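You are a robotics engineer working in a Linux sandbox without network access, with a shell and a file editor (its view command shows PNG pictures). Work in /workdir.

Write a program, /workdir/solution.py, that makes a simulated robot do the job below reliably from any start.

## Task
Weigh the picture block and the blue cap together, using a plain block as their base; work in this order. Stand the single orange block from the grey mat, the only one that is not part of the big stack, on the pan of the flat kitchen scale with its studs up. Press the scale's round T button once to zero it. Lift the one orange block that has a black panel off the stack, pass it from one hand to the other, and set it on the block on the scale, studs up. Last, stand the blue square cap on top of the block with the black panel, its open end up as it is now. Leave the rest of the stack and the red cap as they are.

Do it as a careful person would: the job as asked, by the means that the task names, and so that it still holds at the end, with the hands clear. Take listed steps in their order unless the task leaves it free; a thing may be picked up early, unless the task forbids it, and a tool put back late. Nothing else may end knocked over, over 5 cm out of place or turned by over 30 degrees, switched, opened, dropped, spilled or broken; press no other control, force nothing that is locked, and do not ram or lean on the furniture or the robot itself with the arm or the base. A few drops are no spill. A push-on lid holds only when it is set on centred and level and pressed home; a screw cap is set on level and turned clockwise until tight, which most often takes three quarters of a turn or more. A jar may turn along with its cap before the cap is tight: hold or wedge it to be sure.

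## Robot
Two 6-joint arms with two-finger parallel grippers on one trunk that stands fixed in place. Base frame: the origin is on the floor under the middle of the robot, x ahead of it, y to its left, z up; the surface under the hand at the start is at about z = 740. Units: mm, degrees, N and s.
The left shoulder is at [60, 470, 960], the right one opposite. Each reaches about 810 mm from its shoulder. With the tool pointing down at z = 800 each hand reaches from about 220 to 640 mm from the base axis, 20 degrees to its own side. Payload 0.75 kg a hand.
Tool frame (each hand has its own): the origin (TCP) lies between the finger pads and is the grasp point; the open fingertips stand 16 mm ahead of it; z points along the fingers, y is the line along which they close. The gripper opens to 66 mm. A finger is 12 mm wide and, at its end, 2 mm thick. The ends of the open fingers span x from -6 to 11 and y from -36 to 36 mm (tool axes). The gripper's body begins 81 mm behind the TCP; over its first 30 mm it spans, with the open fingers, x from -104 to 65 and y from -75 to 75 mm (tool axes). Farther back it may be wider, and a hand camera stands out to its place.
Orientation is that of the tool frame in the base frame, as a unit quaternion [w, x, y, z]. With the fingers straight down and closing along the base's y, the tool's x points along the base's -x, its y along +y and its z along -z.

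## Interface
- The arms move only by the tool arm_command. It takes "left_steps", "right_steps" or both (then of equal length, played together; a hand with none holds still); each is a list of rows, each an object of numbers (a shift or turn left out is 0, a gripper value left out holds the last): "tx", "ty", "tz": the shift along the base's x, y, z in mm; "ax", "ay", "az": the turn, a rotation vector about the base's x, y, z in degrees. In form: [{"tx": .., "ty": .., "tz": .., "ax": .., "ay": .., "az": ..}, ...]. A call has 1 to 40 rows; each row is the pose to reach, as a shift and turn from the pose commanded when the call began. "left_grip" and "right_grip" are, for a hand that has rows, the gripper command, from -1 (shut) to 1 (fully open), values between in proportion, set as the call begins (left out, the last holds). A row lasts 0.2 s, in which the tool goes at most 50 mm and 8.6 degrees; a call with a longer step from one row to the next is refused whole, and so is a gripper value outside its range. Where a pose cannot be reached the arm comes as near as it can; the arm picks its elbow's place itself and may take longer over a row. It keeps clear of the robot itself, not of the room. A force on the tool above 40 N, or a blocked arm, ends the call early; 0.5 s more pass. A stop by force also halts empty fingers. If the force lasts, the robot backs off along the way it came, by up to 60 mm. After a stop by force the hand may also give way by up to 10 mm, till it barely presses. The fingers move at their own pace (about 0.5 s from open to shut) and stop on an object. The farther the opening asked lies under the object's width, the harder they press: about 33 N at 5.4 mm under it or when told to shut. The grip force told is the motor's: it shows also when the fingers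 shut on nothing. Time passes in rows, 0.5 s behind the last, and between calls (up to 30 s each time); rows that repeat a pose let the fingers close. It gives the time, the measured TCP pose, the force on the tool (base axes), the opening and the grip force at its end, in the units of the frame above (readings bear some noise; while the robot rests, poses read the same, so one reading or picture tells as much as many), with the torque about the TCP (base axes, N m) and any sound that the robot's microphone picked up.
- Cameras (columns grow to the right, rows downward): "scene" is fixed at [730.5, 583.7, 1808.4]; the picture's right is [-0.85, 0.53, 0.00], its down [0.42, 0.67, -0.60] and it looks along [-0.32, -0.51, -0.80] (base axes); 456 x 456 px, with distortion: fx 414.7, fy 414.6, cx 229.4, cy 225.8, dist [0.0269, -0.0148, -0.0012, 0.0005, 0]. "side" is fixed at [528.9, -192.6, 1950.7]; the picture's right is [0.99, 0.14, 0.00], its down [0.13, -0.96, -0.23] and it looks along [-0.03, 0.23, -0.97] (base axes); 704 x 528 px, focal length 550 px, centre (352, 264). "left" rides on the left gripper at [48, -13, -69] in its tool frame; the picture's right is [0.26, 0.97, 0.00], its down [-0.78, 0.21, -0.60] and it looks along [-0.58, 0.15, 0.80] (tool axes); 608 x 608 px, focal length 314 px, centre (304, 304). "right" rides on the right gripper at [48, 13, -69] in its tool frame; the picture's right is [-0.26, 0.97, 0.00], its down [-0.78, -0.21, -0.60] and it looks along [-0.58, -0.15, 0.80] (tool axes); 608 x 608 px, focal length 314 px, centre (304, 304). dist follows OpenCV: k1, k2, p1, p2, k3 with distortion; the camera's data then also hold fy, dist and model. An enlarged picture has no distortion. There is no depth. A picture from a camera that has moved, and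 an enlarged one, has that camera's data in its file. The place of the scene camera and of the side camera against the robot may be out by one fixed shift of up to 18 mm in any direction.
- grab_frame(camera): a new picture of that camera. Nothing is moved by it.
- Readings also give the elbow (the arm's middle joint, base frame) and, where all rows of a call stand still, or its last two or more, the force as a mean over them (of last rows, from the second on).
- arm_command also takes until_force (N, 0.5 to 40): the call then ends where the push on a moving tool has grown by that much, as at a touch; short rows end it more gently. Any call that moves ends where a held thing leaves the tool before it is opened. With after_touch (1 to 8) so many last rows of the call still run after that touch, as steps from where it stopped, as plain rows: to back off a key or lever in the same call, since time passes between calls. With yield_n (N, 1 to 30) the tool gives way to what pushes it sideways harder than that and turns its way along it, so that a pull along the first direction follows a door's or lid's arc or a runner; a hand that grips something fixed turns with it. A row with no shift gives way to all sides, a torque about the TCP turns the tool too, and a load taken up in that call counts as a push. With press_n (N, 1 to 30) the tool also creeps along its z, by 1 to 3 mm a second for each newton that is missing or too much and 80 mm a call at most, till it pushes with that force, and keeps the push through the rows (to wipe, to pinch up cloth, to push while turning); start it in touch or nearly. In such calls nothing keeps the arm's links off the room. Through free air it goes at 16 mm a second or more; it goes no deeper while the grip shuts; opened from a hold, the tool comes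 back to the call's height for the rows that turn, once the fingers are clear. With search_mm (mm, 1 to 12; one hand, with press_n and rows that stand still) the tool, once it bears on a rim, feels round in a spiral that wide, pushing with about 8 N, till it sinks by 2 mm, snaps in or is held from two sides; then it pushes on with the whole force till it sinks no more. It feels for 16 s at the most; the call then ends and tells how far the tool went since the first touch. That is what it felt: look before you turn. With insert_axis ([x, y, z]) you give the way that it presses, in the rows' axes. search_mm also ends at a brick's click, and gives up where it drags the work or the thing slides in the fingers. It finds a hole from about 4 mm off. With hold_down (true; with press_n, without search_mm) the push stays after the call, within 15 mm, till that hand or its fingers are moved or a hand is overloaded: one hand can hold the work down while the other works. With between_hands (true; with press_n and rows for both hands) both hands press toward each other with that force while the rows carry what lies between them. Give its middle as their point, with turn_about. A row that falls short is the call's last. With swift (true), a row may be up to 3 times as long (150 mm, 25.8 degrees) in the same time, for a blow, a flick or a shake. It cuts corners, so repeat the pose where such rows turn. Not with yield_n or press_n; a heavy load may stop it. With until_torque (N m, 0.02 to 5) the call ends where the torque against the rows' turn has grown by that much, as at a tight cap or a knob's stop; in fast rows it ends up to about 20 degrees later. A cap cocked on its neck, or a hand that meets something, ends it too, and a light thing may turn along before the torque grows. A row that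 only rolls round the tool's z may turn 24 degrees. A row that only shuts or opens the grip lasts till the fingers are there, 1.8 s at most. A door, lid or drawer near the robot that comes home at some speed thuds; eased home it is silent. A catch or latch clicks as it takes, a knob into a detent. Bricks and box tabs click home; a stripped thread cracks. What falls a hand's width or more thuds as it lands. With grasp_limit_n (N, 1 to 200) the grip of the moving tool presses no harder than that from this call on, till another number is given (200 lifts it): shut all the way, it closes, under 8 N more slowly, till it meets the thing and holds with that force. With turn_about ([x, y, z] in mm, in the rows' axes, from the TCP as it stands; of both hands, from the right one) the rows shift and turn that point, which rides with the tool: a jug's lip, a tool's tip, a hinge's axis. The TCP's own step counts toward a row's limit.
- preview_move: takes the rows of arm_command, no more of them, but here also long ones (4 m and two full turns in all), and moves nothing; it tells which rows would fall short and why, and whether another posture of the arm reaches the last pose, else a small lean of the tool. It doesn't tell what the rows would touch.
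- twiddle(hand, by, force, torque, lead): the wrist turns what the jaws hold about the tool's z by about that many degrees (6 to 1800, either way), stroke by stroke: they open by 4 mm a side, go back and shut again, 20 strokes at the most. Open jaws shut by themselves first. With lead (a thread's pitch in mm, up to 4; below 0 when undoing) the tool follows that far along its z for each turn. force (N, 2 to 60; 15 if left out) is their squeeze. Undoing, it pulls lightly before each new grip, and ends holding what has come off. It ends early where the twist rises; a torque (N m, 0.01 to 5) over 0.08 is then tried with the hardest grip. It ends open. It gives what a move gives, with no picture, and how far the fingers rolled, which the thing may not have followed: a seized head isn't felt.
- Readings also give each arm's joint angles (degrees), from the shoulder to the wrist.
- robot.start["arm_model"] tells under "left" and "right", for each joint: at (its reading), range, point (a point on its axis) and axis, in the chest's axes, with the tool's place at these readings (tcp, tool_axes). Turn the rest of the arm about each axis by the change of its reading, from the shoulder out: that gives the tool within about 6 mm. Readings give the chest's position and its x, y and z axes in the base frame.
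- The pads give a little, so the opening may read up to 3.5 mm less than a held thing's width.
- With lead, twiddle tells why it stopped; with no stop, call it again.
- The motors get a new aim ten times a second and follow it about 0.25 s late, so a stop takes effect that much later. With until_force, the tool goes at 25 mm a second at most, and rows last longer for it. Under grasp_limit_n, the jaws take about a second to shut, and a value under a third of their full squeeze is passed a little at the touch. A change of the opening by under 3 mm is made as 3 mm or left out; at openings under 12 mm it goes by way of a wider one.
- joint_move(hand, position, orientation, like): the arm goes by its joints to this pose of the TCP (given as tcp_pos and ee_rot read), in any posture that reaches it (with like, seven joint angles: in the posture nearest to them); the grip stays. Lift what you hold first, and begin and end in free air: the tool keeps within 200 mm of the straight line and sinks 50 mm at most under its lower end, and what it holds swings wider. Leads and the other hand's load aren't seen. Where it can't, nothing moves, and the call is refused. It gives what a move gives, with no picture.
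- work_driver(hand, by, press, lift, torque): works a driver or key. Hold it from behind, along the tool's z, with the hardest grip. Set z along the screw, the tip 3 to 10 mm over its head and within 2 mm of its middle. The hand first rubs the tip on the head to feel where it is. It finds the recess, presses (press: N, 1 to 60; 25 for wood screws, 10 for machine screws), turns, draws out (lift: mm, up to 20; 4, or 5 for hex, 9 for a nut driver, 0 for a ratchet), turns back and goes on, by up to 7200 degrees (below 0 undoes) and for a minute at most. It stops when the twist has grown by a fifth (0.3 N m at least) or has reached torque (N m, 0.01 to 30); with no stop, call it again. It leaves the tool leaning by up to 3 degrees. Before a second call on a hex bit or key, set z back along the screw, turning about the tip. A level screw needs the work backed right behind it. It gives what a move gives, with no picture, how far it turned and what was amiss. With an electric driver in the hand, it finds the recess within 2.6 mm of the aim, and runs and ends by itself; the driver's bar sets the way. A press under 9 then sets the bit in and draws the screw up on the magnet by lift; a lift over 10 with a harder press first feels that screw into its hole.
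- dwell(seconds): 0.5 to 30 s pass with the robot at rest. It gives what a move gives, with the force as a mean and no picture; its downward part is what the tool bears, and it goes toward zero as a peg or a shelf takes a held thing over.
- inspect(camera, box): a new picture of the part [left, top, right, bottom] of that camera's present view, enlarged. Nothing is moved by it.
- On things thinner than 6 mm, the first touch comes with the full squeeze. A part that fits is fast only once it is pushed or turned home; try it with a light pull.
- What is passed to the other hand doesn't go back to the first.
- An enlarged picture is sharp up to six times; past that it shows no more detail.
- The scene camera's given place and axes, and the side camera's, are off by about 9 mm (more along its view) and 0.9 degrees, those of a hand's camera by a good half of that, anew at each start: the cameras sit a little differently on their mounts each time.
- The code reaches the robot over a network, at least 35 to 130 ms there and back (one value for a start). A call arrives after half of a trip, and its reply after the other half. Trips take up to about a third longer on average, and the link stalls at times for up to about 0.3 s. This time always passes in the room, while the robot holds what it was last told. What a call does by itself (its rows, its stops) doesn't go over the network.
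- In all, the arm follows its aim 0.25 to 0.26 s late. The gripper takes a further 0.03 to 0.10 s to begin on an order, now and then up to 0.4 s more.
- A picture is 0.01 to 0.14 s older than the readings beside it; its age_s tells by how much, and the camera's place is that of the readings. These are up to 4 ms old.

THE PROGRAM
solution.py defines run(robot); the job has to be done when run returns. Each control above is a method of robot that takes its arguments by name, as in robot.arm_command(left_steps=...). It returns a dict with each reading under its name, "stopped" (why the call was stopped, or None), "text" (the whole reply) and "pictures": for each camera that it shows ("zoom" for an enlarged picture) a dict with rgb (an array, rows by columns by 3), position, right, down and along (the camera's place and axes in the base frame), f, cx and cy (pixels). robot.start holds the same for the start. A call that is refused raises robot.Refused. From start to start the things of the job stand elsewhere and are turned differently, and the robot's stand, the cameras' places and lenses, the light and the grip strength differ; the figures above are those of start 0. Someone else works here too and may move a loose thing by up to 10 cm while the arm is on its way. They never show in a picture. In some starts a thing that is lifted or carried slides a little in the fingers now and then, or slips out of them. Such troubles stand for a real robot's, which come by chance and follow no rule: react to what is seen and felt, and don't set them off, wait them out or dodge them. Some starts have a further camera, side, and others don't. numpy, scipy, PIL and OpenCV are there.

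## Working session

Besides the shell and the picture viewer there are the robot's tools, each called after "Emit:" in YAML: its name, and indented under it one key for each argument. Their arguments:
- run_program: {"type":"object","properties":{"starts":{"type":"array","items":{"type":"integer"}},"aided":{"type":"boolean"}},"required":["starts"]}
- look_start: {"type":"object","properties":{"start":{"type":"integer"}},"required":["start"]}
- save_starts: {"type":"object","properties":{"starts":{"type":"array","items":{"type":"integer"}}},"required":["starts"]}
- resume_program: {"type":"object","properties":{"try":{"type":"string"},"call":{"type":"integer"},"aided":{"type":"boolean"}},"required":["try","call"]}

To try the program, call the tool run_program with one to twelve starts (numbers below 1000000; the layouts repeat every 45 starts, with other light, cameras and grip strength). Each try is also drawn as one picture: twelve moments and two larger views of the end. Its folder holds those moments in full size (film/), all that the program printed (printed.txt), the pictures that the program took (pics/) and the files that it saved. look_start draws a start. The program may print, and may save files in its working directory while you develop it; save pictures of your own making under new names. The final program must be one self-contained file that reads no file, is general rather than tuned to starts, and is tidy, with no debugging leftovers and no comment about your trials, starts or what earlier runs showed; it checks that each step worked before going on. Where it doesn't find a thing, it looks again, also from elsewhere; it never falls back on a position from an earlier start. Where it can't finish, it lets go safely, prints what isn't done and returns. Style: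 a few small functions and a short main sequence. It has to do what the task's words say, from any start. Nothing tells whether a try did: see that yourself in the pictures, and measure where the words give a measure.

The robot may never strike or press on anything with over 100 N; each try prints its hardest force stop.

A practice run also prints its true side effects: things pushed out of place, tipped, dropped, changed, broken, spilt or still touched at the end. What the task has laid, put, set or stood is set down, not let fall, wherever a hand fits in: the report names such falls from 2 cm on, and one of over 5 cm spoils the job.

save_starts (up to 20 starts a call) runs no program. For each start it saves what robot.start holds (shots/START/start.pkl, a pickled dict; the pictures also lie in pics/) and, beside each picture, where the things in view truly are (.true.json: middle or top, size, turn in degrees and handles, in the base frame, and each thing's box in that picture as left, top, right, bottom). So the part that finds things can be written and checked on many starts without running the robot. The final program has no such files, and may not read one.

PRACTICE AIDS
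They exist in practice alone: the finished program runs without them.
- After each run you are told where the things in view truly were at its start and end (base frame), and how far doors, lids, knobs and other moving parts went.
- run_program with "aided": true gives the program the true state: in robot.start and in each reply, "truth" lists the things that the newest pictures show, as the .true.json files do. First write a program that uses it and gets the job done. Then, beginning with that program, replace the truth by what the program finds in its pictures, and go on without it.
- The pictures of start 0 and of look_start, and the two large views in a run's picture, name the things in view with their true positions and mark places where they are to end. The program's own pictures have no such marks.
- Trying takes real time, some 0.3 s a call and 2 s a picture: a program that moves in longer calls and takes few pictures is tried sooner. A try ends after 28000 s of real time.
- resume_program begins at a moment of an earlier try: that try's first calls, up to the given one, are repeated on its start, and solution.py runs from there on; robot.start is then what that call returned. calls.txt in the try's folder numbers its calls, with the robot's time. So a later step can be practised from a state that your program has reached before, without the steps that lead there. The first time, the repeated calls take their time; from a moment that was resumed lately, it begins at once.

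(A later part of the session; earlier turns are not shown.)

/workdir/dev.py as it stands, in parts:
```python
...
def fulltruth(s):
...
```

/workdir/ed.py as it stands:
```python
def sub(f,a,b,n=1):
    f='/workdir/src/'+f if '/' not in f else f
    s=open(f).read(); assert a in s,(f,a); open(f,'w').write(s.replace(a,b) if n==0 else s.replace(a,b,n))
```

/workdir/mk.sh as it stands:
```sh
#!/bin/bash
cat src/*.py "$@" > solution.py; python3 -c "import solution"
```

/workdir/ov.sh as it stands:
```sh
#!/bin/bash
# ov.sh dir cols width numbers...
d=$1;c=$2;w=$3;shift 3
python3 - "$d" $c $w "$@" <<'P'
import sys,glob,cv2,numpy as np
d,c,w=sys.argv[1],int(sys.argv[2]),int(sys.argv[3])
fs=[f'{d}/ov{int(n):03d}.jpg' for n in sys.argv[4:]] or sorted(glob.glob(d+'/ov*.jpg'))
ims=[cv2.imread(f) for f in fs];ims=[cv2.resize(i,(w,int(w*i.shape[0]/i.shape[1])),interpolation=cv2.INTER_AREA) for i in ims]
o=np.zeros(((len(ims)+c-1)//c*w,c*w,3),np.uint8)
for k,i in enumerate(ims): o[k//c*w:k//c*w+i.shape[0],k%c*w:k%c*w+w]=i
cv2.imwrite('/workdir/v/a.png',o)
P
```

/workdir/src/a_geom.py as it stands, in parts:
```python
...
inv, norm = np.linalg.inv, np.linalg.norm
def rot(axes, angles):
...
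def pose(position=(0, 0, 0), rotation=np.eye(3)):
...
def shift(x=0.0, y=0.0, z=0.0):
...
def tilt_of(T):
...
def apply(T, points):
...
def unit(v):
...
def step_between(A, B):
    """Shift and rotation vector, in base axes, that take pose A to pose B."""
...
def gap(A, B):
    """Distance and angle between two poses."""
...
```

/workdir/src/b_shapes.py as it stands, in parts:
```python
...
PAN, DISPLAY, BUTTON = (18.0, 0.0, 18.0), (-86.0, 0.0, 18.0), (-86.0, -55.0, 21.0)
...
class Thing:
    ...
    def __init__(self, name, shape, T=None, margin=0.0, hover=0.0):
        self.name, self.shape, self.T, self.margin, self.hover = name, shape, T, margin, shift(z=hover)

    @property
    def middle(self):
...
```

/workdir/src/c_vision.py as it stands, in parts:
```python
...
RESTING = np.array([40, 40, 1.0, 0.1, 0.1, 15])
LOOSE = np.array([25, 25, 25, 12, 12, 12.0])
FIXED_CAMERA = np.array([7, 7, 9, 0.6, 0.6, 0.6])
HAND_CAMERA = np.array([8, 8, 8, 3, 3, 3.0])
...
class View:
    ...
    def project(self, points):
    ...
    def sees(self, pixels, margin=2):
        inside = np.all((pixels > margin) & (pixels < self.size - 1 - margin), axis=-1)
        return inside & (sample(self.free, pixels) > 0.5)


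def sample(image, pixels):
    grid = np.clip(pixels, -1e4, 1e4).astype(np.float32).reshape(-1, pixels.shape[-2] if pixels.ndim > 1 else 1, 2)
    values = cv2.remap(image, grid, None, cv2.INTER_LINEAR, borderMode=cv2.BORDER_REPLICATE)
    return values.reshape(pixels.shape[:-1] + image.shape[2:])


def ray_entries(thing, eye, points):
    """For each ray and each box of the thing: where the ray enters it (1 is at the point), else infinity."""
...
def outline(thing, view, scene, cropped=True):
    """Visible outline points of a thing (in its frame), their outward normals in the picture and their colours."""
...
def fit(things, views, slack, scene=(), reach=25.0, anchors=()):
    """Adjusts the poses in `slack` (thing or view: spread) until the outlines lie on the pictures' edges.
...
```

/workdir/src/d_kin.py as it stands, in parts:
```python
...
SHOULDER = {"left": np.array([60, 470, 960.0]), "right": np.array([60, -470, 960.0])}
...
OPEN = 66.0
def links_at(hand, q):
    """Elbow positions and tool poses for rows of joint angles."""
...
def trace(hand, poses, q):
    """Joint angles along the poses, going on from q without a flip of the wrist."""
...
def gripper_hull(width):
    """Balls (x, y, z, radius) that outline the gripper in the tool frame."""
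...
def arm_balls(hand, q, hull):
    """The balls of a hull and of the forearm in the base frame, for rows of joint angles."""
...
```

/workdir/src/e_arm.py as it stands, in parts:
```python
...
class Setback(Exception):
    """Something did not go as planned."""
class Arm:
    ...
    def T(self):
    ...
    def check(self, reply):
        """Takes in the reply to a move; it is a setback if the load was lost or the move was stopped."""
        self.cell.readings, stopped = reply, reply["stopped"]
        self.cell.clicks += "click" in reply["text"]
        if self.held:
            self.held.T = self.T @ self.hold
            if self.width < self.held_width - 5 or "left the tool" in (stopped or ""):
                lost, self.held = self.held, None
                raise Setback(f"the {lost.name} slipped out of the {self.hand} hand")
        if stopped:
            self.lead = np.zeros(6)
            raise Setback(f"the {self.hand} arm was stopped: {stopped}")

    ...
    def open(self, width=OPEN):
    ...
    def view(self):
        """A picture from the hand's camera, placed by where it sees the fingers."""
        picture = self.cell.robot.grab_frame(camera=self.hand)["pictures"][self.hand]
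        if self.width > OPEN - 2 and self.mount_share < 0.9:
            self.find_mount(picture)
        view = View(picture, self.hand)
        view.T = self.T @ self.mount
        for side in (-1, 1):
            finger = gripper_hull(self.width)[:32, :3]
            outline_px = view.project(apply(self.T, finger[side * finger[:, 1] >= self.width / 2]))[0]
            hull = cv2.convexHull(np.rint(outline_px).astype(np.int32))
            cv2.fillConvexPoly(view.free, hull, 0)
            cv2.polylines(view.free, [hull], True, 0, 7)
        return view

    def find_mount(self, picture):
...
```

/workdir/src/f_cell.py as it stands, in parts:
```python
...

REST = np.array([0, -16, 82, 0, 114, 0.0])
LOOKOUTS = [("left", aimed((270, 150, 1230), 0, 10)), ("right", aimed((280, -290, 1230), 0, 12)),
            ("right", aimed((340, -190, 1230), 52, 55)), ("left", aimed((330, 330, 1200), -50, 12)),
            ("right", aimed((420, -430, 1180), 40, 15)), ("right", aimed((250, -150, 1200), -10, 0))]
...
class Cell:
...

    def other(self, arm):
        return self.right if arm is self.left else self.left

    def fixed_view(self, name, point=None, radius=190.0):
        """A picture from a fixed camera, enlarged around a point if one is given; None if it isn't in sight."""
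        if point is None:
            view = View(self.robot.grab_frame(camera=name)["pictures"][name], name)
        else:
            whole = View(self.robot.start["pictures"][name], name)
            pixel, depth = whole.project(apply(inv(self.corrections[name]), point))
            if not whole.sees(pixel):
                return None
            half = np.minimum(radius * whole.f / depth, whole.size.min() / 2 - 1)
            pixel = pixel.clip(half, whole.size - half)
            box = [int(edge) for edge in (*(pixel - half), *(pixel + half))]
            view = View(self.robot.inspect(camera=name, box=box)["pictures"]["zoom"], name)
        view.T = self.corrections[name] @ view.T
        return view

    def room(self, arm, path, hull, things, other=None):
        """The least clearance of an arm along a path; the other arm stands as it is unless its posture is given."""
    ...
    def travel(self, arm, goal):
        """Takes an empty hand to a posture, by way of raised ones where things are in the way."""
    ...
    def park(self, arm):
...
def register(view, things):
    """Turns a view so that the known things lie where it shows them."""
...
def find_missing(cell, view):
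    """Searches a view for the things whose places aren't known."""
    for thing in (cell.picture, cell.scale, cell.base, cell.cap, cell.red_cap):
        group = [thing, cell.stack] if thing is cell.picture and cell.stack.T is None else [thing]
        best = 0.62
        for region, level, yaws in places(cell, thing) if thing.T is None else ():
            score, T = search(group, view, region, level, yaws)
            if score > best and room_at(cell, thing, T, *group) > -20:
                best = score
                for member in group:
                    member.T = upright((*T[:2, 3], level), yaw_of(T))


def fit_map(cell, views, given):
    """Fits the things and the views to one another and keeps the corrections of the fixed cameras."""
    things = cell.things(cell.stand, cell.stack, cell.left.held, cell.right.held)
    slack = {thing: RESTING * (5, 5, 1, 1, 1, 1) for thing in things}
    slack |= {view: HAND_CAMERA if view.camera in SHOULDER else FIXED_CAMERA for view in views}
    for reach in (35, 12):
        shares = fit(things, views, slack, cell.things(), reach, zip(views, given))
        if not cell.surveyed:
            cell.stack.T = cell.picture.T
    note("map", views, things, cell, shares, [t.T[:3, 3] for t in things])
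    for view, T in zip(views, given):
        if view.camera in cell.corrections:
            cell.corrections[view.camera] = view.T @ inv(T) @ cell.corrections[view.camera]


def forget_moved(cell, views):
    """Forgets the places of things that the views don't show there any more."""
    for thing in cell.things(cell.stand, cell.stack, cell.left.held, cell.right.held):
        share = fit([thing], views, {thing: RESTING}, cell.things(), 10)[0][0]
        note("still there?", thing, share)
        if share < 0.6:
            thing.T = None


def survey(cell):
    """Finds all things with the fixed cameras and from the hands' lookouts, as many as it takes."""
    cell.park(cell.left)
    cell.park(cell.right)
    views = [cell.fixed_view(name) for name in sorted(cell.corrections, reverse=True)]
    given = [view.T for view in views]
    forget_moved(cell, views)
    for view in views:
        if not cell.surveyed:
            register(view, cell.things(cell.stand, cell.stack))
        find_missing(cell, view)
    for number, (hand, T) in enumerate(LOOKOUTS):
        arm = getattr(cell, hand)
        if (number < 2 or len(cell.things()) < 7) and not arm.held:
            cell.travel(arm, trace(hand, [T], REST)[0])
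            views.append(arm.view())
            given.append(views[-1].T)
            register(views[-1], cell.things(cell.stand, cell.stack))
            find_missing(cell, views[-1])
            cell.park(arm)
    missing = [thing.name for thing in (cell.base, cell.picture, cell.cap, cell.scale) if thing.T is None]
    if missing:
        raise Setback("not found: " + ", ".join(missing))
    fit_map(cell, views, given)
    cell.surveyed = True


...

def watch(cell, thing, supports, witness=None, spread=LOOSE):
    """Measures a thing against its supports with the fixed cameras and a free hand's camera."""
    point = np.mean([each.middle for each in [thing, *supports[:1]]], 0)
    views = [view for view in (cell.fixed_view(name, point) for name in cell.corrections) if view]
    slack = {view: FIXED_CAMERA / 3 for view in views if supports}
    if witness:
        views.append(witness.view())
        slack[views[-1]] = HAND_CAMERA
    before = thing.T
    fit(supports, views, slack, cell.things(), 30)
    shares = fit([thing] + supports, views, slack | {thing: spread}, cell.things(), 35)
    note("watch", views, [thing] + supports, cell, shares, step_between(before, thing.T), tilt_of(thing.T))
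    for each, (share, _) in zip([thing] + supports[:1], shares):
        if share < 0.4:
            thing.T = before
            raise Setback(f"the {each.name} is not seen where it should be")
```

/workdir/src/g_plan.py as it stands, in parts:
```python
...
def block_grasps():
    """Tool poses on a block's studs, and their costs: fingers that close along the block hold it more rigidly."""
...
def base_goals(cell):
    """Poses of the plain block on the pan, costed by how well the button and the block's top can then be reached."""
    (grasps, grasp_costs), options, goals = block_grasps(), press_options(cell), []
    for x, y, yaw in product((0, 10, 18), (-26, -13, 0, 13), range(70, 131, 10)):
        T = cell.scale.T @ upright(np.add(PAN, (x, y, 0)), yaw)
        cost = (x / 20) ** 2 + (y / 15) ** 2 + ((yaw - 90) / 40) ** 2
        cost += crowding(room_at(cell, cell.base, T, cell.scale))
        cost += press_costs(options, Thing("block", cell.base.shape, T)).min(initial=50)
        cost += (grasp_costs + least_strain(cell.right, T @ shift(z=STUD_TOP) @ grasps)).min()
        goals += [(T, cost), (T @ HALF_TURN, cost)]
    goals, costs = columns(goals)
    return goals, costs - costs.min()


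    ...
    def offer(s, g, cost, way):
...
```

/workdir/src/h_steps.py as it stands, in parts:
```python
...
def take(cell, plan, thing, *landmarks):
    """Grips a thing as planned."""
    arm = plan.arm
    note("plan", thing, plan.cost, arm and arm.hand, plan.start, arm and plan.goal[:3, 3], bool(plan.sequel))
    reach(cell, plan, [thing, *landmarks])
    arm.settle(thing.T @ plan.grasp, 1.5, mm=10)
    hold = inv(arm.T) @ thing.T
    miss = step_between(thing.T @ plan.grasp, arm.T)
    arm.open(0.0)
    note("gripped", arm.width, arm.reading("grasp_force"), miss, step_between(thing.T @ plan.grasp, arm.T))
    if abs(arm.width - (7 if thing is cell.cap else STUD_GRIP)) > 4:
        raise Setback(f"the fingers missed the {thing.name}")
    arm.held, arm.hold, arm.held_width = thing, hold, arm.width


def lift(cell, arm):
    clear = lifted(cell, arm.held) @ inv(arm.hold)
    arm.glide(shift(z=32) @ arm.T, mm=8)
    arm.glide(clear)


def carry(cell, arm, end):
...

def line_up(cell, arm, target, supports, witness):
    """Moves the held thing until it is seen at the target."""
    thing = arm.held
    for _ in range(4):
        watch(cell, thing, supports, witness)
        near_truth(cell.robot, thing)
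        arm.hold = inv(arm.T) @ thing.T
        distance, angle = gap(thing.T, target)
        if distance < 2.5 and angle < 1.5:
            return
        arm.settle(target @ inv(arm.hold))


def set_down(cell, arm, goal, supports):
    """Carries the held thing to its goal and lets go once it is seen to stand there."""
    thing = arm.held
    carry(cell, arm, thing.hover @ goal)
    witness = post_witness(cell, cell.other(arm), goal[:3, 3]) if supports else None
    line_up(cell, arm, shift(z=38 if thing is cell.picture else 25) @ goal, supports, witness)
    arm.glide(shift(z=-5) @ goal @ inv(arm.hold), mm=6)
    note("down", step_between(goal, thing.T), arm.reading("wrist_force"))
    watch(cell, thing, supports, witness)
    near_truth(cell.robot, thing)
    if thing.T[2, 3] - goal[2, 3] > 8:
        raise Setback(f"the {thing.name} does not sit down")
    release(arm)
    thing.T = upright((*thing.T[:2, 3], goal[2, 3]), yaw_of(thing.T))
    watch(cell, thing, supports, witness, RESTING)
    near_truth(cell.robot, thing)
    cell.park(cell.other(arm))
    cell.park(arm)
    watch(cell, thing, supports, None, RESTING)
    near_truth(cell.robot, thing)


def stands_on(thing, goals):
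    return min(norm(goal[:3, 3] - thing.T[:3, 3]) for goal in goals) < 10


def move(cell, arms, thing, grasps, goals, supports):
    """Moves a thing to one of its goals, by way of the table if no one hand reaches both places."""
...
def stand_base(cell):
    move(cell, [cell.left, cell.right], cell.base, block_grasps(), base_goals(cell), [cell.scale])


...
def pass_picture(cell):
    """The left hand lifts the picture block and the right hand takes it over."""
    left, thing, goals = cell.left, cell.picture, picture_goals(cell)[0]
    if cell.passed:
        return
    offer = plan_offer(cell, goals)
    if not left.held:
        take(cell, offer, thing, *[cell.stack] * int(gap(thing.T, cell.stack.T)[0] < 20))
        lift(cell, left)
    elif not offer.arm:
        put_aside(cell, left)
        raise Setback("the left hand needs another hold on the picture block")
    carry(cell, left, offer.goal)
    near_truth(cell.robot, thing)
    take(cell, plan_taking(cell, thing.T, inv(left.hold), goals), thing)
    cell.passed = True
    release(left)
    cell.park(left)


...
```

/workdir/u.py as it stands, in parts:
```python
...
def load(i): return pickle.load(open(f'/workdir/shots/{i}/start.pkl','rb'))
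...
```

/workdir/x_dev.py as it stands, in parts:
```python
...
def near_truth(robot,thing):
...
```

View /workdir/runs/022_start0/film.png

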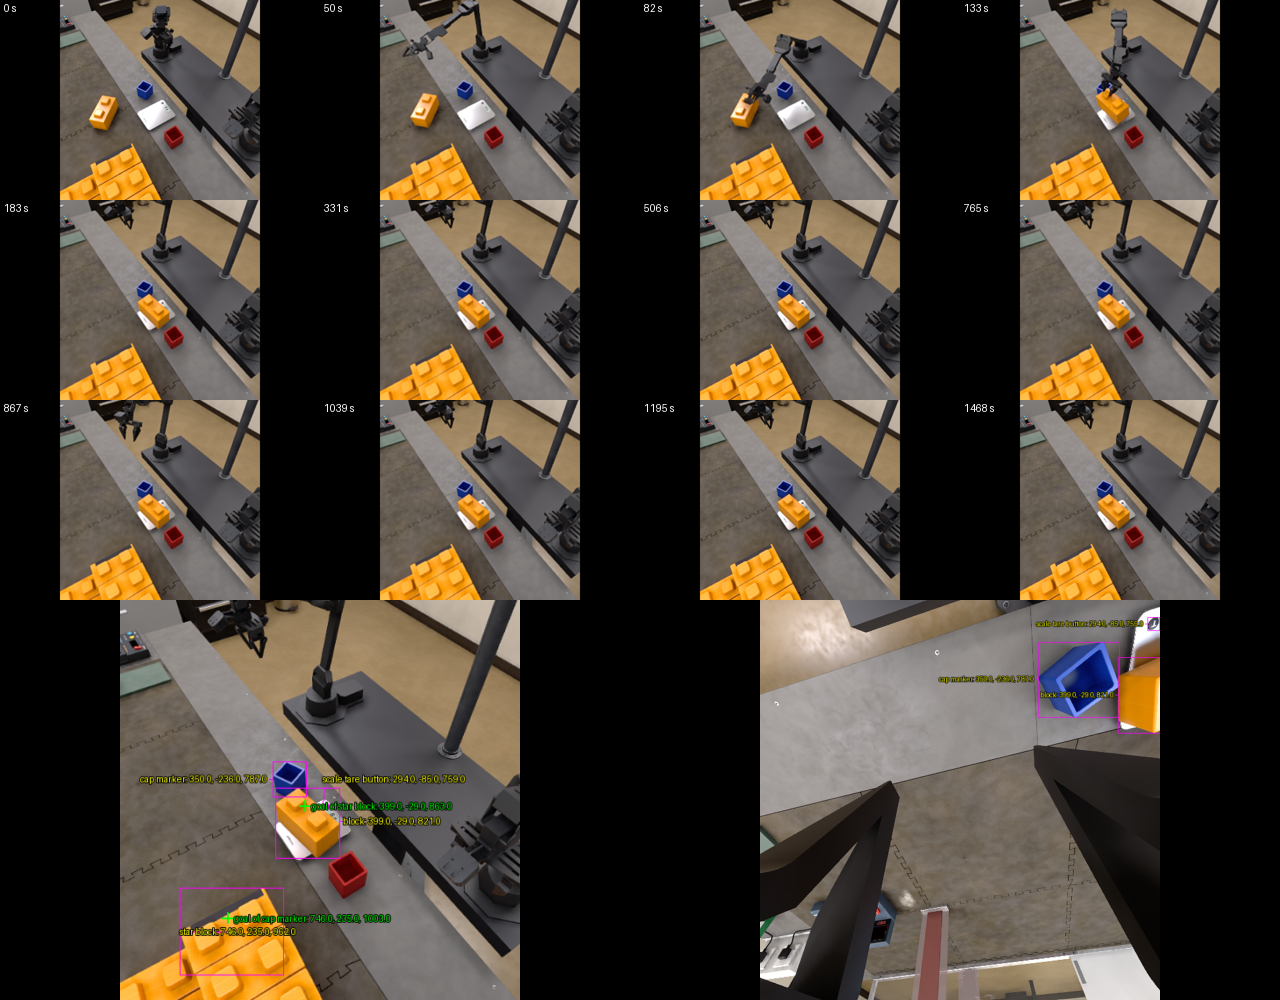

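```bash
cd /workdir; grep -v "travel" runs/022_start6/log.txt | sed -n '/STEP stand_picture/,$p' | cut -c1-200 | head -24; echo; grep -v "travel" runs/022_start20/log.txt | sed -n '/STEP stand_cap/,$p' | cut -c1-250 | head -16; grep -h "watch" runs/022_start{24,20,5,2,4}/log.txt | sed 's/\[.*//' | awk '{$1="";$2="";$3="";print}' | sort | awk '{printf "%s;", $0}' | sed 's/ block//g; s/blue //g' | cut -c1-5000
```

```text
156.2 STEP stand_picture
156.2 carry 7.60 [  50.4   29.3   82.8  -21.    43.8 -130.8] [  53.6    0.6   97.8  -16.8   55.1 -137.2] 43.60
162.3 witness 1.23 [ -18.9   24.4  127.  -106.7   81.1  -27.3]
166.0 watch #30 picture block ((0.70 335) (0.82 293) (0.88 213)) [-2.5 15.1 -6.5  3.2  2.2  0. ] 3.85
166.0 truth picture block (366.00 -78.00 995.00) -160.00 tilt 4 | est [370.6 -77.7 994.8] -71.15 3.85
171.0 watch #33 picture block ((0.74 365) (0.78 233) (0.89 216)) [-0.1 -0.2  0.5 -0.  -0.1  0.1] 0.35
171.0 truth picture block (361.00 -95.00 960.00) -160.00 tilt 0 | est [365.2 -94.7 961.2] -70.71 0.35
173.9 down [ 1.7 -0.9  0.4  0.  -0.9  0.3] (2.40 4.60 11.50)
173.9 watch #36 picture block ((0.70 326) (0.76 206) (0.89 221)) [-1.9  0.2  0.3 -0.2  0.7  0.1] 0.32
173.9 truth picture block (360.00 -95.00 923.00) -160.00 tilt 0 | est [364.1 -94.4 924.3] -70.47 0.32
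177.8 watch #39 picture block ((0.87 405) (0.76 206) (0.86 213)) [-0.1  0.3  0.3 -0.  -0.   0. ] 0.04
177.8 truth picture block (360.00 -95.00 923.00) -160.00 tilt 0 | est [364.2 -94.3 924. ] -70.42 0.04
186.3 watch #41 picture block ((0.38 140) (0.40 71) (0.92 147)) [ 0.1 -0.3  0.1 -0.  -0.   0.2] 0.05
186.3 SETBACK the picture block is not seen where it should be ((block (360.00 -94.00 821.00) 20.00 0) (star block (360.00 -95.00 923.00) -160.00 0) (cap marker (256.00 -272.00 787.00) 67.00 0) (block
186.3 still there? plain block 0.49
186.3 still there? picture block 0.34
186.3 still there? blue cap 0.93
186.3 still there? red cap 0.59
186.3 still there? scale 0.52
370.9 SETBACK not found: plain block, picture block, scale ((block (360.00 -94.00 821.00) 20.00 0) (star block (360.00 -95.00 923.00) -160.00 0) (cap marker (256.00 -272.00 787.00) 67.00 0))
370.9 still there? blue cap 0.93
370.9 still there? red cap 0.57
545.2 SETBACK not found: plain block, picture block, scale ((block (360.00 -94.00 821.00) 20.00 0) (star block (360.00 -95.00 923.00) -160.00 0) (cap marker (256.00 -272.00 787.00) 67.00 0) (block (70
545.2 still there? blue cap 0.93

199.6 STEP stand_cap
199.6 plan blue cap 8.13 right [  48.2    7.5   99.4   -0.    73.1 -128.2] [325. -80. 740.] True
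217.8 sight #45 blue cap 1.00 124 [-4.5  4.3  0.8  1.  -0.5 -0.8]
221.7 sight #46 blue cap 0.01 1 [-0.  -0.2 -0.2 -0.1 -0.   0. ]
221.7 SETBACK the blue cap is not where it was ((block (408.00 94.00 821.00) 20.00 0) (star block (406.00 93.00 923.00) -160.00 0) (cap marker (380.00 -124.00 787.00) -6.00 0) (scale (380.00 95.00 749.00) -90.00 0) (cap marker (390.00 315.00 787.00) 
229.5 still there? plain block 0.98
229.5 still there? picture block 0.97
229.5 still there? blue cap 0.08
229.5 still there? red cap 0.92
229.5 still there? scale 0.84
239.6 map #50 plain block ((0.94 313) (0.97 590) (0.91 452) (0.98 318) (0.71 270)) ([406.   96.6 757.6] [404.1  96.4 860.8] [ 378.7 -122.7  740.6] [387.7 318.8 739.3] [377.2  97.2 740.5])
239.6 STEP stand_base
239.6 STEP zero_scale
239.6 STEP pass_picture
239.6 STEP stand_picture
239.6 STEP stand_cap
   cap ((0.62 232) (0.72 270) (0.79 208) (0.77 210));   cap ((0.64 237) (0.74 333) (0.79 201) (0.82 208));   cap ((0.66 163));   cap ((0.66 244) (0.74 300) (0.79 205) (0.79 209));   cap ((0.67 249) (0.75 306) (0.79 204) (0.82 215));   cap ((0.68 168));   cap ((0.69 170));   cap ((0.69 170));   cap ((0.71 174));   cap ((0.71 177));   cap ((0.74 184));   cap ((0.74 274) (0.78 293) (0.84 220) (0.88 239));   cap ((0.77 285) (0.73 223) (0.75 175) (0.65 215));   cap ((0.78 292) (0.93 371) (0.91 235) (0.87 199));   cap ((0.79 293) (0.90 339) (0.92 242) (0.84 207));   cap ((0.79 295) (0.78 297) (0.90 219) (0.93 280));   cap ((0.80 296) (0.79 230) (0.75 178) (0.56 185));   cap ((0.80 298) (0.92 369) (0.91 233) (0.89 204));   cap ((0.80 299) (0.80 331) (0.91 216) (0.92 268));   cap ((0.80 299) (0.81 247) (0.74 171) (0.68 225));   cap ((0.80 299) (0.93 373) (0.92 236) (0.87 214));   cap ((0.81 200) (0.96 173) (1.00 146) (0.92 152));   cap ((0.81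 301) (0.88 260) (0.80 173) (0.85 284));   cap ((0.85 210));   cap ((0.86 209));   cap ((0.86 319) (0.96 277) (0.79 166) (0.86 289));   cap ((0.86 321) (0.87 245) (0.78 185) (0.71 237));   cap ((0.88 218) (0.97 197) (0.96 136) (0.94 173));   cap ((0.89 296) (0.81 352) (0.90 213) (0.93 270));   cap ((0.89 330) (0.91 269) (0.79 166) (0.83 269));   cap ((0.89 331) (0.81 310) (0.90 219) (0.93 277));   cap ((0.90 220));   cap ((0.90 224) (0.98 173) (0.86 143) (0.91 100));   cap ((0.91 226) (0.88 126) (0.90 141) (0.96 192));   cap ((0.94 348) (0.94 355) (0.90 237) (0.88 215));   cap ((0.94 351) (0.93 273) (0.80 172) (0.83 279));   cap ((0.97 240) (0.93 156) (0.91 152) (0.87 116));   cap ((0.98 243));   picture ((0.81 295) (0.85 246) (0.91 310));   picture ((0.85 351) (0.88 281) (0.89 295));   picture ((0.85 354) (0.86 273) (0.90 300));   picture ((0.87 304) (1.00 319) (0.85 271));   picture ((0.87 306) (0.99 278) (0.82 308));   picture ((0.87 349) (0.80 217) (0.68 250));   picture ((0.87 357) (0.79 248) (0.68 260));   picture ((0.88 286) (0.85 241) (0.71 227));   picture ((0.88 303) (0.95 279) (0.84 310));   picture ((0.90 201) (0.92 178) (0.96 225));   picture ((0.90 336) (0.91 300) (0.81 237));   picture ((0.90 336) (0.93 289) (0.78 245));   picture ((0.90 376) (0.98 238) (0.82 318));   picture ((0.90 405) (0.78 247) (0.71 269));   picture ((0.91 293) (0.86 244) (0.88 280));   picture ((0.92 313) (0.81 208) (0.72 189));   picture ((0.92 324) (0.81 246) (0.67 186));   picture ((0.92 334) (0.84 241) (0.73 189));   picture ((0.92 336) (0.89 259) (0.88 302));   picture ((0.92 405) (0.87 316) (0.66 258));   picture ((0.96 253) (0.89 172) (0.89 170));   picture ((0.96 409) (0.99 242) (0.88 344));   picture ((0.97 277) (0.99 176) (0.90 216));   picture ((0.98 384) (0.97 263) (0.85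 307));   picture ((0.99 234) (0.82 142) (0.90 171));   picture ((0.99 262) (0.97 168) (0.93 195));   picture ((0.99 332) (0.81 208) (0.88 232));   plain ((0.68 330) (0.74 281));   plain ((0.72 351) (0.69 252));   plain ((0.78 378) (0.66 258));   plain ((0.79 377) (0.85 282));   plain ((0.80 397) (0.69 258));   plain ((0.82 392) (0.91 386));   plain ((0.82 401) (0.63 205));   plain ((0.88 272) (0.95 273));   plain ((0.88 417) (0.89 294));   plain ((0.88 419) (0.91 304));   plain ((0.88 420) (0.88 290));   plain ((0.88 429) (0.86 347));   plain ((0.88 430) (0.73 331));   plain ((0.88 431) (0.84 346));   plain ((0.89 379) (0.81 316));   plain ((0.89 396) (0.73 248));   plain ((0.89 423) (0.83 345));   plain ((0.90 278) (0.97 276));   plain ((0.91 430) (0.77 325));   plain ((0.91 431) (0.68 226));   plain ((0.92 438) (0.96 311));   plain ((0.92 439) (0.68 228));   plain ((0.94 445) (0.78 366));   plain ((0.94 453) (0.75 355));   plain ((0.97 300) (0.99 275));   plain ((0.98 474) (0.78 306));   plain ((0.99 316) (0.89 229));   plain ((1.00 318) (0.91 280));   plain ((1.00 486) (0.94 429));
```

```bash
cd /workdir; ./ov.sh runs/022_start6 3 420 1 2 37 38 40 41
```

```text
(no output)
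```

View /workdir/v/a.png

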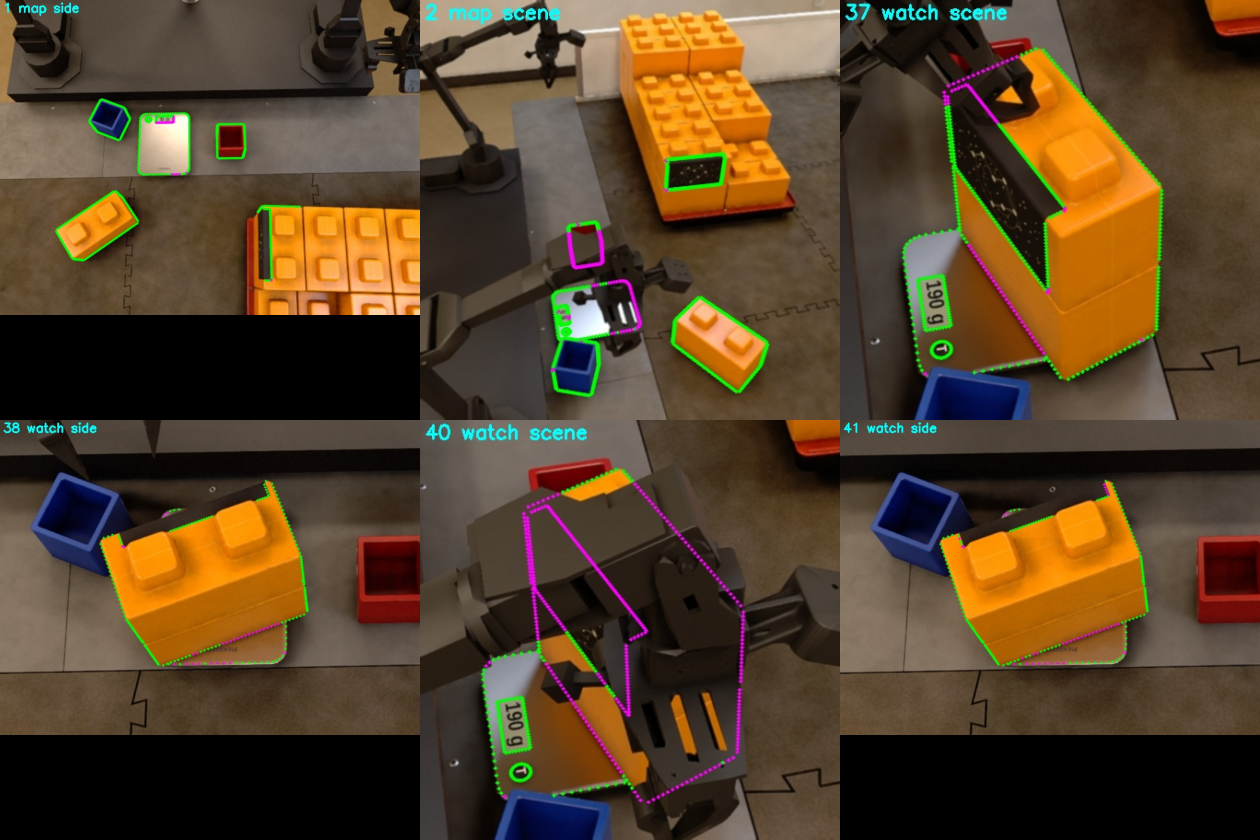

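```bash
cd /workdir; cat > t20.py <<'P'
from t13 import *
cands={'now':REST,'fold':[0,-50,100,0,110,0],'fold2':[0,-65,120,0,105,0],'out45':[45,-30,90,0,114,0],'out90':[90,-16,82,0,114,0],'low':[0,-60,145,0,80,0],'lowout':[60,-50,140,0,80,0]}
def balls(hand,q):
    q=np.array(q,float)*( [1,1,1,1,1,1] if hand=='left' else [-1,1,1,1,1,1])
    c,r=arm_balls(hand,q,gripper_hull(OPEN));e=links_at(hand,q)[0][0]
    return np.vstack([c,np.linspace(SHOULDER[hand],e,6)]),np.r_[r,[40]*6]
print(list(cands));print([links_at('left',np.array(q,float))[1][0][:3,3].astype(int) for q in cands.values()])
tot=np.zeros(len(cands))
for s in range(30):
    st=load(s);T=fulltruth(s);o=''
    for cam in ('scene','side'):
        if cam not in st['pictures']: continue
        eye=np.array(st['pictures'][cam]['position']);o+=' %s %s'%(cam,eye.astype(int))
        pts=np.vstack([apply(T[k],[(x,y,z) for x in(-60,60) for y in (-60,60) for z in ((0,330) if k=='pan' else (0,100))]) for k in ('pan','block','blue','star')])
        hid=[]
        for q in cands.values():
            h=np.zeros(len(pts),bool)
            for hand in('left','right'):
                c,r=balls(hand,q);d=unit(pts-eye);t=(c-eye)@d.T
                h|=((norm(c-eye,axis=1)[:,None]**2-t**2)<(r[:,None]+20)**2).any(0)
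            hid.append(h.sum())
        tot+=hid
        if sum(hid): o+=str(hid)
    print(s,o)
print(tot)
P
python3 t20.py
```

```text
['now', 'fold', 'fold2', 'out45', 'out90', 'low', 'lowout']
[array([ 308,  470, 1187]), array([ 166,  470, 1203]), array([ 127,  470, 1125]), array([ 188,  598, 1201]), array([  60,  718, 1187]), array([180, 470, 994]), array([ 131,  594, 1001])]
0  scene [ 730  583 1808] side [ 528 -192 1950]
1  scene [1043 -545 1593][np.int64(1), np.int64(1), np.int64(1), np.int64(1), np.int64(1), np.int64(1), np.int64(1)] side [ 265 -347 1926]
2  scene [1063 -420 1628] side [ 607  -58 1978]
3  scene [ 957  230 1800] side [ 381  298 1939]
4  scene [ 667  501 1819] side [ 578  -85 1987]
5  scene [1072 -432 1595] side [ 322  -54 1952]
6  scene [ 233 -944 1883][np.int64(10), np.int64(0), np.int64(0), np.int64(7), np.int64(0), np.int64(4), np.int64(0)] side [ 768   52 1951]
7  scene [ 180 -516 1809][np.int64(2), np.int64(0), np.int64(0), np.int64(0), np.int64(0), np.int64(0), np.int64(0)] side [ 642 -102 1976]
8  scene [ 842  568 1756] side [ 103   28 1956]
9  scene [ 765 -725 1651] side [ 496  -96 2044]
10  scene [ 540 -523 1808] side [ 113  -20 1914]
11  scene [ 580  658 1631][np.int64(1), np.int64(0), np.int64(0), np.int64(0), np.int64(0), np.int64(0), np.int64(0)] side [ 600  -65 1975]
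12  scene [1081   39 1735] side [ 545   74 1971]
13  scene [ 695  594 1632] side [ 537 -158 1969]
14  scene [ 258 -581 1735][np.int64(16), np.int64(4), np.int64(2), np.int64(0), np.int64(0), np.int64(4), np.int64(0)] side [ 762  -95 1932]
15  scene [1114 -525 1558] side [ 781  221 1950]
16  scene [1131  -64 1667] side [ 345 -187 1961]
17  scene [ 567 -526 1827][np.int64(3), np.int64(0), np.int64(0), np.int64(0), np.int64(0), np.int64(0), np.int64(0)] side [ 579  110 1989]
18  scene [-120  634 1989][np.int64(3), np.int64(0), np.int64(0), np.int64(0), np.int64(0), np.int64(0), np.int64(0)] side [ 718 -134 1952]
19  scene [ 902 -665 1651] side [ 398  -37 2029]
20  scene [ 856 -615 1749] side [ 654  122 2022]
21  scene [ 683 -767 1562] side [ 654  329 1920]
22  scene [ 737 -596 1696] side [ 563 -103 1963]
23  scene [ 292  630 1770] side [ 824   35 2306]
24  scene [ -95  740 1925][np.int64(8), np.int64(4), np.int64(1), np.int64(1), np.int64(0), np.int64(0), np.int64(0)] side [ 850  123 1913]
25  scene [ 597  812 2074][np.int64(4), np.int64(0), np.int64(0), np.int64(0), np.int64(0), np.int64(0), np.int64(0)] side [ 255 -202 1971]
26  scene [ 480  673 1739] side [ 794   40 1971]
27  scene [ 809 -512 1752] side [ 286  171 1977]
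28  scene [1255 -273 1592] side [ 620 -215 2002]
29  scene [ 959 -300 1813] side [ 195  -63 1939]
[48.  9.  4.  9.  1.  9.  1.]
```

```bash
cd /workdir; python3 - <<'P'
from ed import sub
sub('c_vision.py','''        return inside & (sample(self.free, pixels) > 0.5)
''','''        return inside & (sample(self.free, pixels) > 0.5)

    def hide(self, centres, radii):
        """Leaves out the part of the picture that a convex body, spanned by balls, covers."""
        pixels, depth = self.project(centres)
        circle = rot("z", np.arange(0, 360, 30)[:, None])[:, :2, 0]
        rims = (pixels[:, None] + (radii * self.f / depth)[:, None, None] * circle)[depth > 10]
        if len(rims):
            cv2.fillConvexPoly(self.free, cv2.convexHull(np.rint(rims.reshape(-1, 2)).astype(np.int32)), 0)
''')
sub('e_arm.py','''        for side in (-1, 1):
            finger = gripper_hull(self.width)[:32, :3]
            outline_px = view.project(apply(self.T, finger[side * finger[:, 1] >= self.width / 2]))[0]
            hull = cv2.convexHull(np.rint(outline_px).astype(np.int32))
            cv2.fillConvexPoly(view.free, hull, 0)
            cv2.polylines(view.free, [hull], True, 0, 7)
        return view
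''','''        fingers = gripper_hull(self.width)[:32, :3]
        for side in (-1, 1):
            view.hide(apply(self.T, fingers[side * fingers[:, 1] >= self.width / 2]), 1.0)
        return view

    def hide_from(self, view):
        """Leaves this arm's fingers, gripper, forearm and upper arm out of a view."""
        centres, radii = self.balls(self.q, gripper_hull(self.width))
        for part in (slice(42), slice(32, -6), slice(-7, None)):
            view.hide(centres[part], radii[part] + 5)
        view.hide(np.array([centres[-6], SHOULDER[self.hand]]), 45.0)
''')
sub('f_cell.py','''        view.T = self.corrections[name] @ view.T
''','''        view.T = self.corrections[name] @ view.T
        self.left.hide_from(view)
        self.right.hide_from(view)
''')
sub('f_cell.py','REST = np.array([0, -16, 82, 0, 114, 0.0])','REST = np.array([0, -50, 100, 0, 110, 0.0])')
sub('b_shapes.py','''self.hover = name, shape, T, margin, shift(z=hover)
''','''self.hover = name, shape, T, margin, shift(z=hover)
        self.haunts = []
''')
s=open('src/f_cell.py').read()
a=s.index('def fit_map');b=s.index('def survey')
s=s[:a]+'''def fit_map(cell, views, given):
    """Fits the things and the views to one another; the first fit also corrects the fixed cameras for good."""
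    things = cell.loose_things()
    slack = {thing: RESTING * (5, 5, 1, 1, 1, 1) for thing in things}
    slack |= {view: HAND_CAMERA for view in views if view.camera in SHOULDER}
    fixed = [] if cell.surveyed else [view for view in views if view.camera not in SHOULDER]
    for reach in (35, 12):
        shares = fit(things, views, slack | dict.fromkeys(fixed, FIXED_CAMERA), cell.things(), reach, zip(views, given))
        if not cell.surveyed:
            cell.stack.T = cell.picture.T
    note("map", views, things, cell, shares, [t.T[:3, 3] for t in things])
    for view, T in zip(fixed, given):
        cell.corrections[view.camera] = view.T @ inv(T)


def locate(cell, thing, views, guesses, spread, reach):
    """Fits a thing to the views from the guess that does best; returns the share of its outline that is met."""
    results = []
    for span, thing.T in product((reach, 2 * reach), guesses):
        share, count = fit([thing], views, {thing: spread}, cell.things(), span)[0]
        results.append((share if count > 20 else 0, thing.T))
        if results[-1][0] > 0.8:
            break
    share, thing.T = max(results, key=lambda result: result[0])
    note("locate", thing, [r[0] for r in results])
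    return share


def forget_moved(cell, views):
    """Forgets the places of things that are in plain view but neither there nor where they have been before."""
    for thing in cell.loose_things():
        believed = thing.T
        in_view = sum(len(outline(thing, view, cell.things())[0]) for view in views) > 50
        if locate(cell, thing, views, [believed] + thing.haunts[:-3:-1], RESTING, 12) < 0.55:
            thing.T = None if in_view else believed


'''+s[b:]
a=s.index('def watch')
s=s[:a]+'''def watch(cell, thing, supports, witness=None, holder=None):
    """Measures a thing against its supports with the fixed cameras and a free hand's camera."""
    point = np.mean([each.middle for each in [thing, *supports[:1]]], 0)
    views = [view for view in (cell.fixed_view(name, point) for name in cell.corrections) if view]
    slack = {view: FIXED_CAMERA / 3 for view in views if supports}
    if witness:
        views.append(witness.view())
        slack[views[-1]] = HAND_CAMERA
    fit(supports, views, slack, cell.things(), 30)
    before, guesses, spread = thing.T, [thing.T], LOOSE if holder else RESTING
    if holder:
        guesses += [holder.T @ pose(rotation=rot("y", sag)) @ holder.hold for sag in (12, -12, 24, -24)]
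    locate(cell, thing, views, guesses, spread, 30)
    shares = fit([thing] + supports, views, slack | {thing: spread}, cell.things(), 8)
    note("watch", views, [thing] + supports, cell, shares, step_between(before, thing.T), tilt_of(thing.T))
    for each, (share, _) in zip([thing] + supports[:1], shares):
        if share < 0.45:
            thing.T = before
            raise Setback(f"the {each.name} is not seen where it should be")
    if holder:
        holder.hold = inv(holder.T) @ thing.T
'''
open('src/f_cell.py','w').write(s)
sub('f_cell.py','''    def other(self''','''    def loose_things(self):
        return self.things(self.stand, self.stack, self.left.held, self.right.held)

    def other(self''')
sub('h_steps.py','''        watch(cell, thing, supports, witness)
        near_truth(cell.robot, thing)
        arm.hold = inv(arm.T) @ thing.T
''','''        watch(cell, thing, supports, witness, arm)
        near_truth(cell.robot, thing)
''')
sub('h_steps.py','''    watch(cell, thing, supports, witness)
    near_truth''','''    watch(cell, thing, supports, witness, arm)
    near_truth''')
sub('h_steps.py','watch(cell, thing, supports, witness, RESTING)','watch(cell, thing, supports, witness)')
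sub('h_steps.py','watch(cell, thing, supports, None, RESTING)','watch(cell, thing, supports)')
sub('h_steps.py','''    thing = arm.held
    carry(cell, arm, thing.hover @ goal)
''','''    thing = arm.held
    thing.haunts.append(goal)
    carry(cell, arm, thing.hover @ goal)
''')
sub('h_steps.py','''    arm.held, arm.hold, arm.held_width = thing, hold, arm.width
''','''    arm.held, arm.hold, arm.held_width = thing, hold, arm.width


''' .rstrip()+'\n')
sub('h_steps.py','''def lift(cell, arm):
''','''def lift(cell, arm):
    arm.held.haunts.append(arm.held.T)
''')
sub('e_arm.py','''                lost, self.held = self.held, None
''','''                lost, self.held = self.held, None
                note("lost", lost, lost.T[:3, 3], self.width, self.held_width, stopped, reply["text"].split("heard")[1:])
                lost.T = lost.haunts[-1]
''')
sub('h_steps.py','''    return min(norm(goal[:3, 3] - thing.T[:3, 3]) for goal in goals) < 10
''','''    return any(max(gap(goal, thing.T)) < 10 for goal in goals)
''')
sub('h_steps.py','''    move(cell, [cell.left, cell.right], cell.base, block_grasps(), base_goals(cell), [cell.scale])
''','''    if not cell.zeroed or cell.base not in cell.loose_things() or norm(apply(inv(cell.scale.T), cell.base.T[:3, 3]) - PAN) > 40:
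        move(cell, [cell.left, cell.right], cell.base, block_grasps(), base_goals(cell), [cell.scale])
''')
sub('g_plan.py','costs - costs.min()','costs - costs.min(initial=100)')
sub('h_steps.py','''    carry(cell, left, offer.goal)
    near_truth(cell.robot, thing)
''','''    carry(cell, left, offer.goal)
    line_up(cell, left, offer.goal, [], None, 4)
''')
sub('h_steps.py','def line_up(cell, arm, target, supports, witness):','def line_up(cell, arm, target, supports, witness, tolerance=1.5):')
sub('h_steps.py','distance < 2.5 and angle < 1.5','distance < 1.7 * tolerance and angle < tolerance')
P
cat >> x_dev.py <<'P'
_note=note;_seen=[]
class Enough(Exception): pass
def note(tag,*a):
    _note(tag,*a)
    if tag=='SETBACK':
        _seen.append(str(a[0]))
        if 'slipped' not in _seen[-1] and _seen.count(_seen[-1])>=3: raise Enough()
P
./mk.sh x_dev.py; sed -n '/def survey/,/def sight/p' src/f_cell.py
```

```text
def survey(cell):
    """Finds all things with the fixed cameras and from the hands' lookouts, as many as it takes."""
    cell.park(cell.left)
    cell.park(cell.right)
    views = [cell.fixed_view(name) for name in sorted(cell.corrections, reverse=True)]
    given = [view.T for view in views]
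    forget_moved(cell, views)
    for view in views:
        if not cell.surveyed:
            register(view, cell.things(cell.stand, cell.stack))
        find_missing(cell, view)
    for number, (hand, T) in enumerate(LOOKOUTS):
        arm = getattr(cell, hand)
        if (number < 2 or len(cell.things()) < 7) and not arm.held:
            cell.travel(arm, trace(hand, [T], REST)[0])
            views.append(arm.view())
            given.append(views[-1].T)
            register(views[-1], cell.things(cell.stand, cell.stack))
            find_missing(cell, views[-1])
            cell.park(arm)
    missing = [thing.name for thing in (cell.base, cell.picture, cell.cap, cell.scale) if thing.T is None]
    if missing:
        raise Setback("not found: " + ", ".join(missing))
    fit_map(cell, views, given)
    cell.surveyed = True


def sight(cell, arm, things, reach=25.0):
```

```bash
cd /workdir; python3 - <<'P'
from ed import sub
s=open('src/f_cell.py').read()
a=s.index('def forget_moved');b=s.index('def sight')
s=s[:a]+'''def confirm(cell, thing, views):
    """Looks for a thing where it was last or was being taken; its place is unknown if it isn't there."""
    if locate(cell, thing, views, thing.haunts[:-4:-1], RESTING, 12) < 0.6:
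        thing.T = None


def survey(cell):
    """Finds all things with the fixed cameras and from the hands' lookouts, as many as it takes."""
    cell.park(cell.left)
    cell.park(cell.right)
    views = [cell.fixed_view(name) for name in sorted(cell.corrections, reverse=True)]
    given = [view.T for view in views]
    for thing in cell.loose_things():
        thing.haunts.append(thing.T)
        confirm(cell, thing, views)
    for view in views:
        if not cell.surveyed:
            register(view, cell.loose_things())
        find_missing(cell, view)
    for number, (hand, T) in enumerate(LOOKOUTS):
        arm = getattr(cell, hand)
        if (number < 2 and not cell.surveyed or len(cell.things()) < 7) and not arm.held:
            cell.travel(arm, trace(hand, [T], REST)[0])
            view = arm.view()
            views, given = views + [view], given + [view.T]
            register(view, cell.loose_things())
            fit(cell.loose_things(), [view], {view: HAND_CAMERA}, cell.things(), 12)
            find_missing(cell, view)
            cell.park(arm)
    missing = [thing.name for thing in (cell.base, cell.picture, cell.cap, cell.scale) if thing.T is None]
    if missing:
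        raise Setback("not found: " + ", ".join(missing))
    fit_map(cell, views, given)
    cell.surveyed = True


'''+s[b:]
open('src/f_cell.py','w').write(s)
sub('f_cell.py','''        best = 0.62
''','''        if thing.T is None and thing.haunts:
            confirm(cell, thing, [view])
        best = 0.62
''')
sub('f_cell.py','for thing in (cell.picture, cell.scale, cell.base, cell.cap, cell.red_cap):','for thing in (cell.picture, cell.base, cell.scale, cell.cap, cell.red_cap):')
P
./mk.sh x_dev.py
```

```text
(no output)
```

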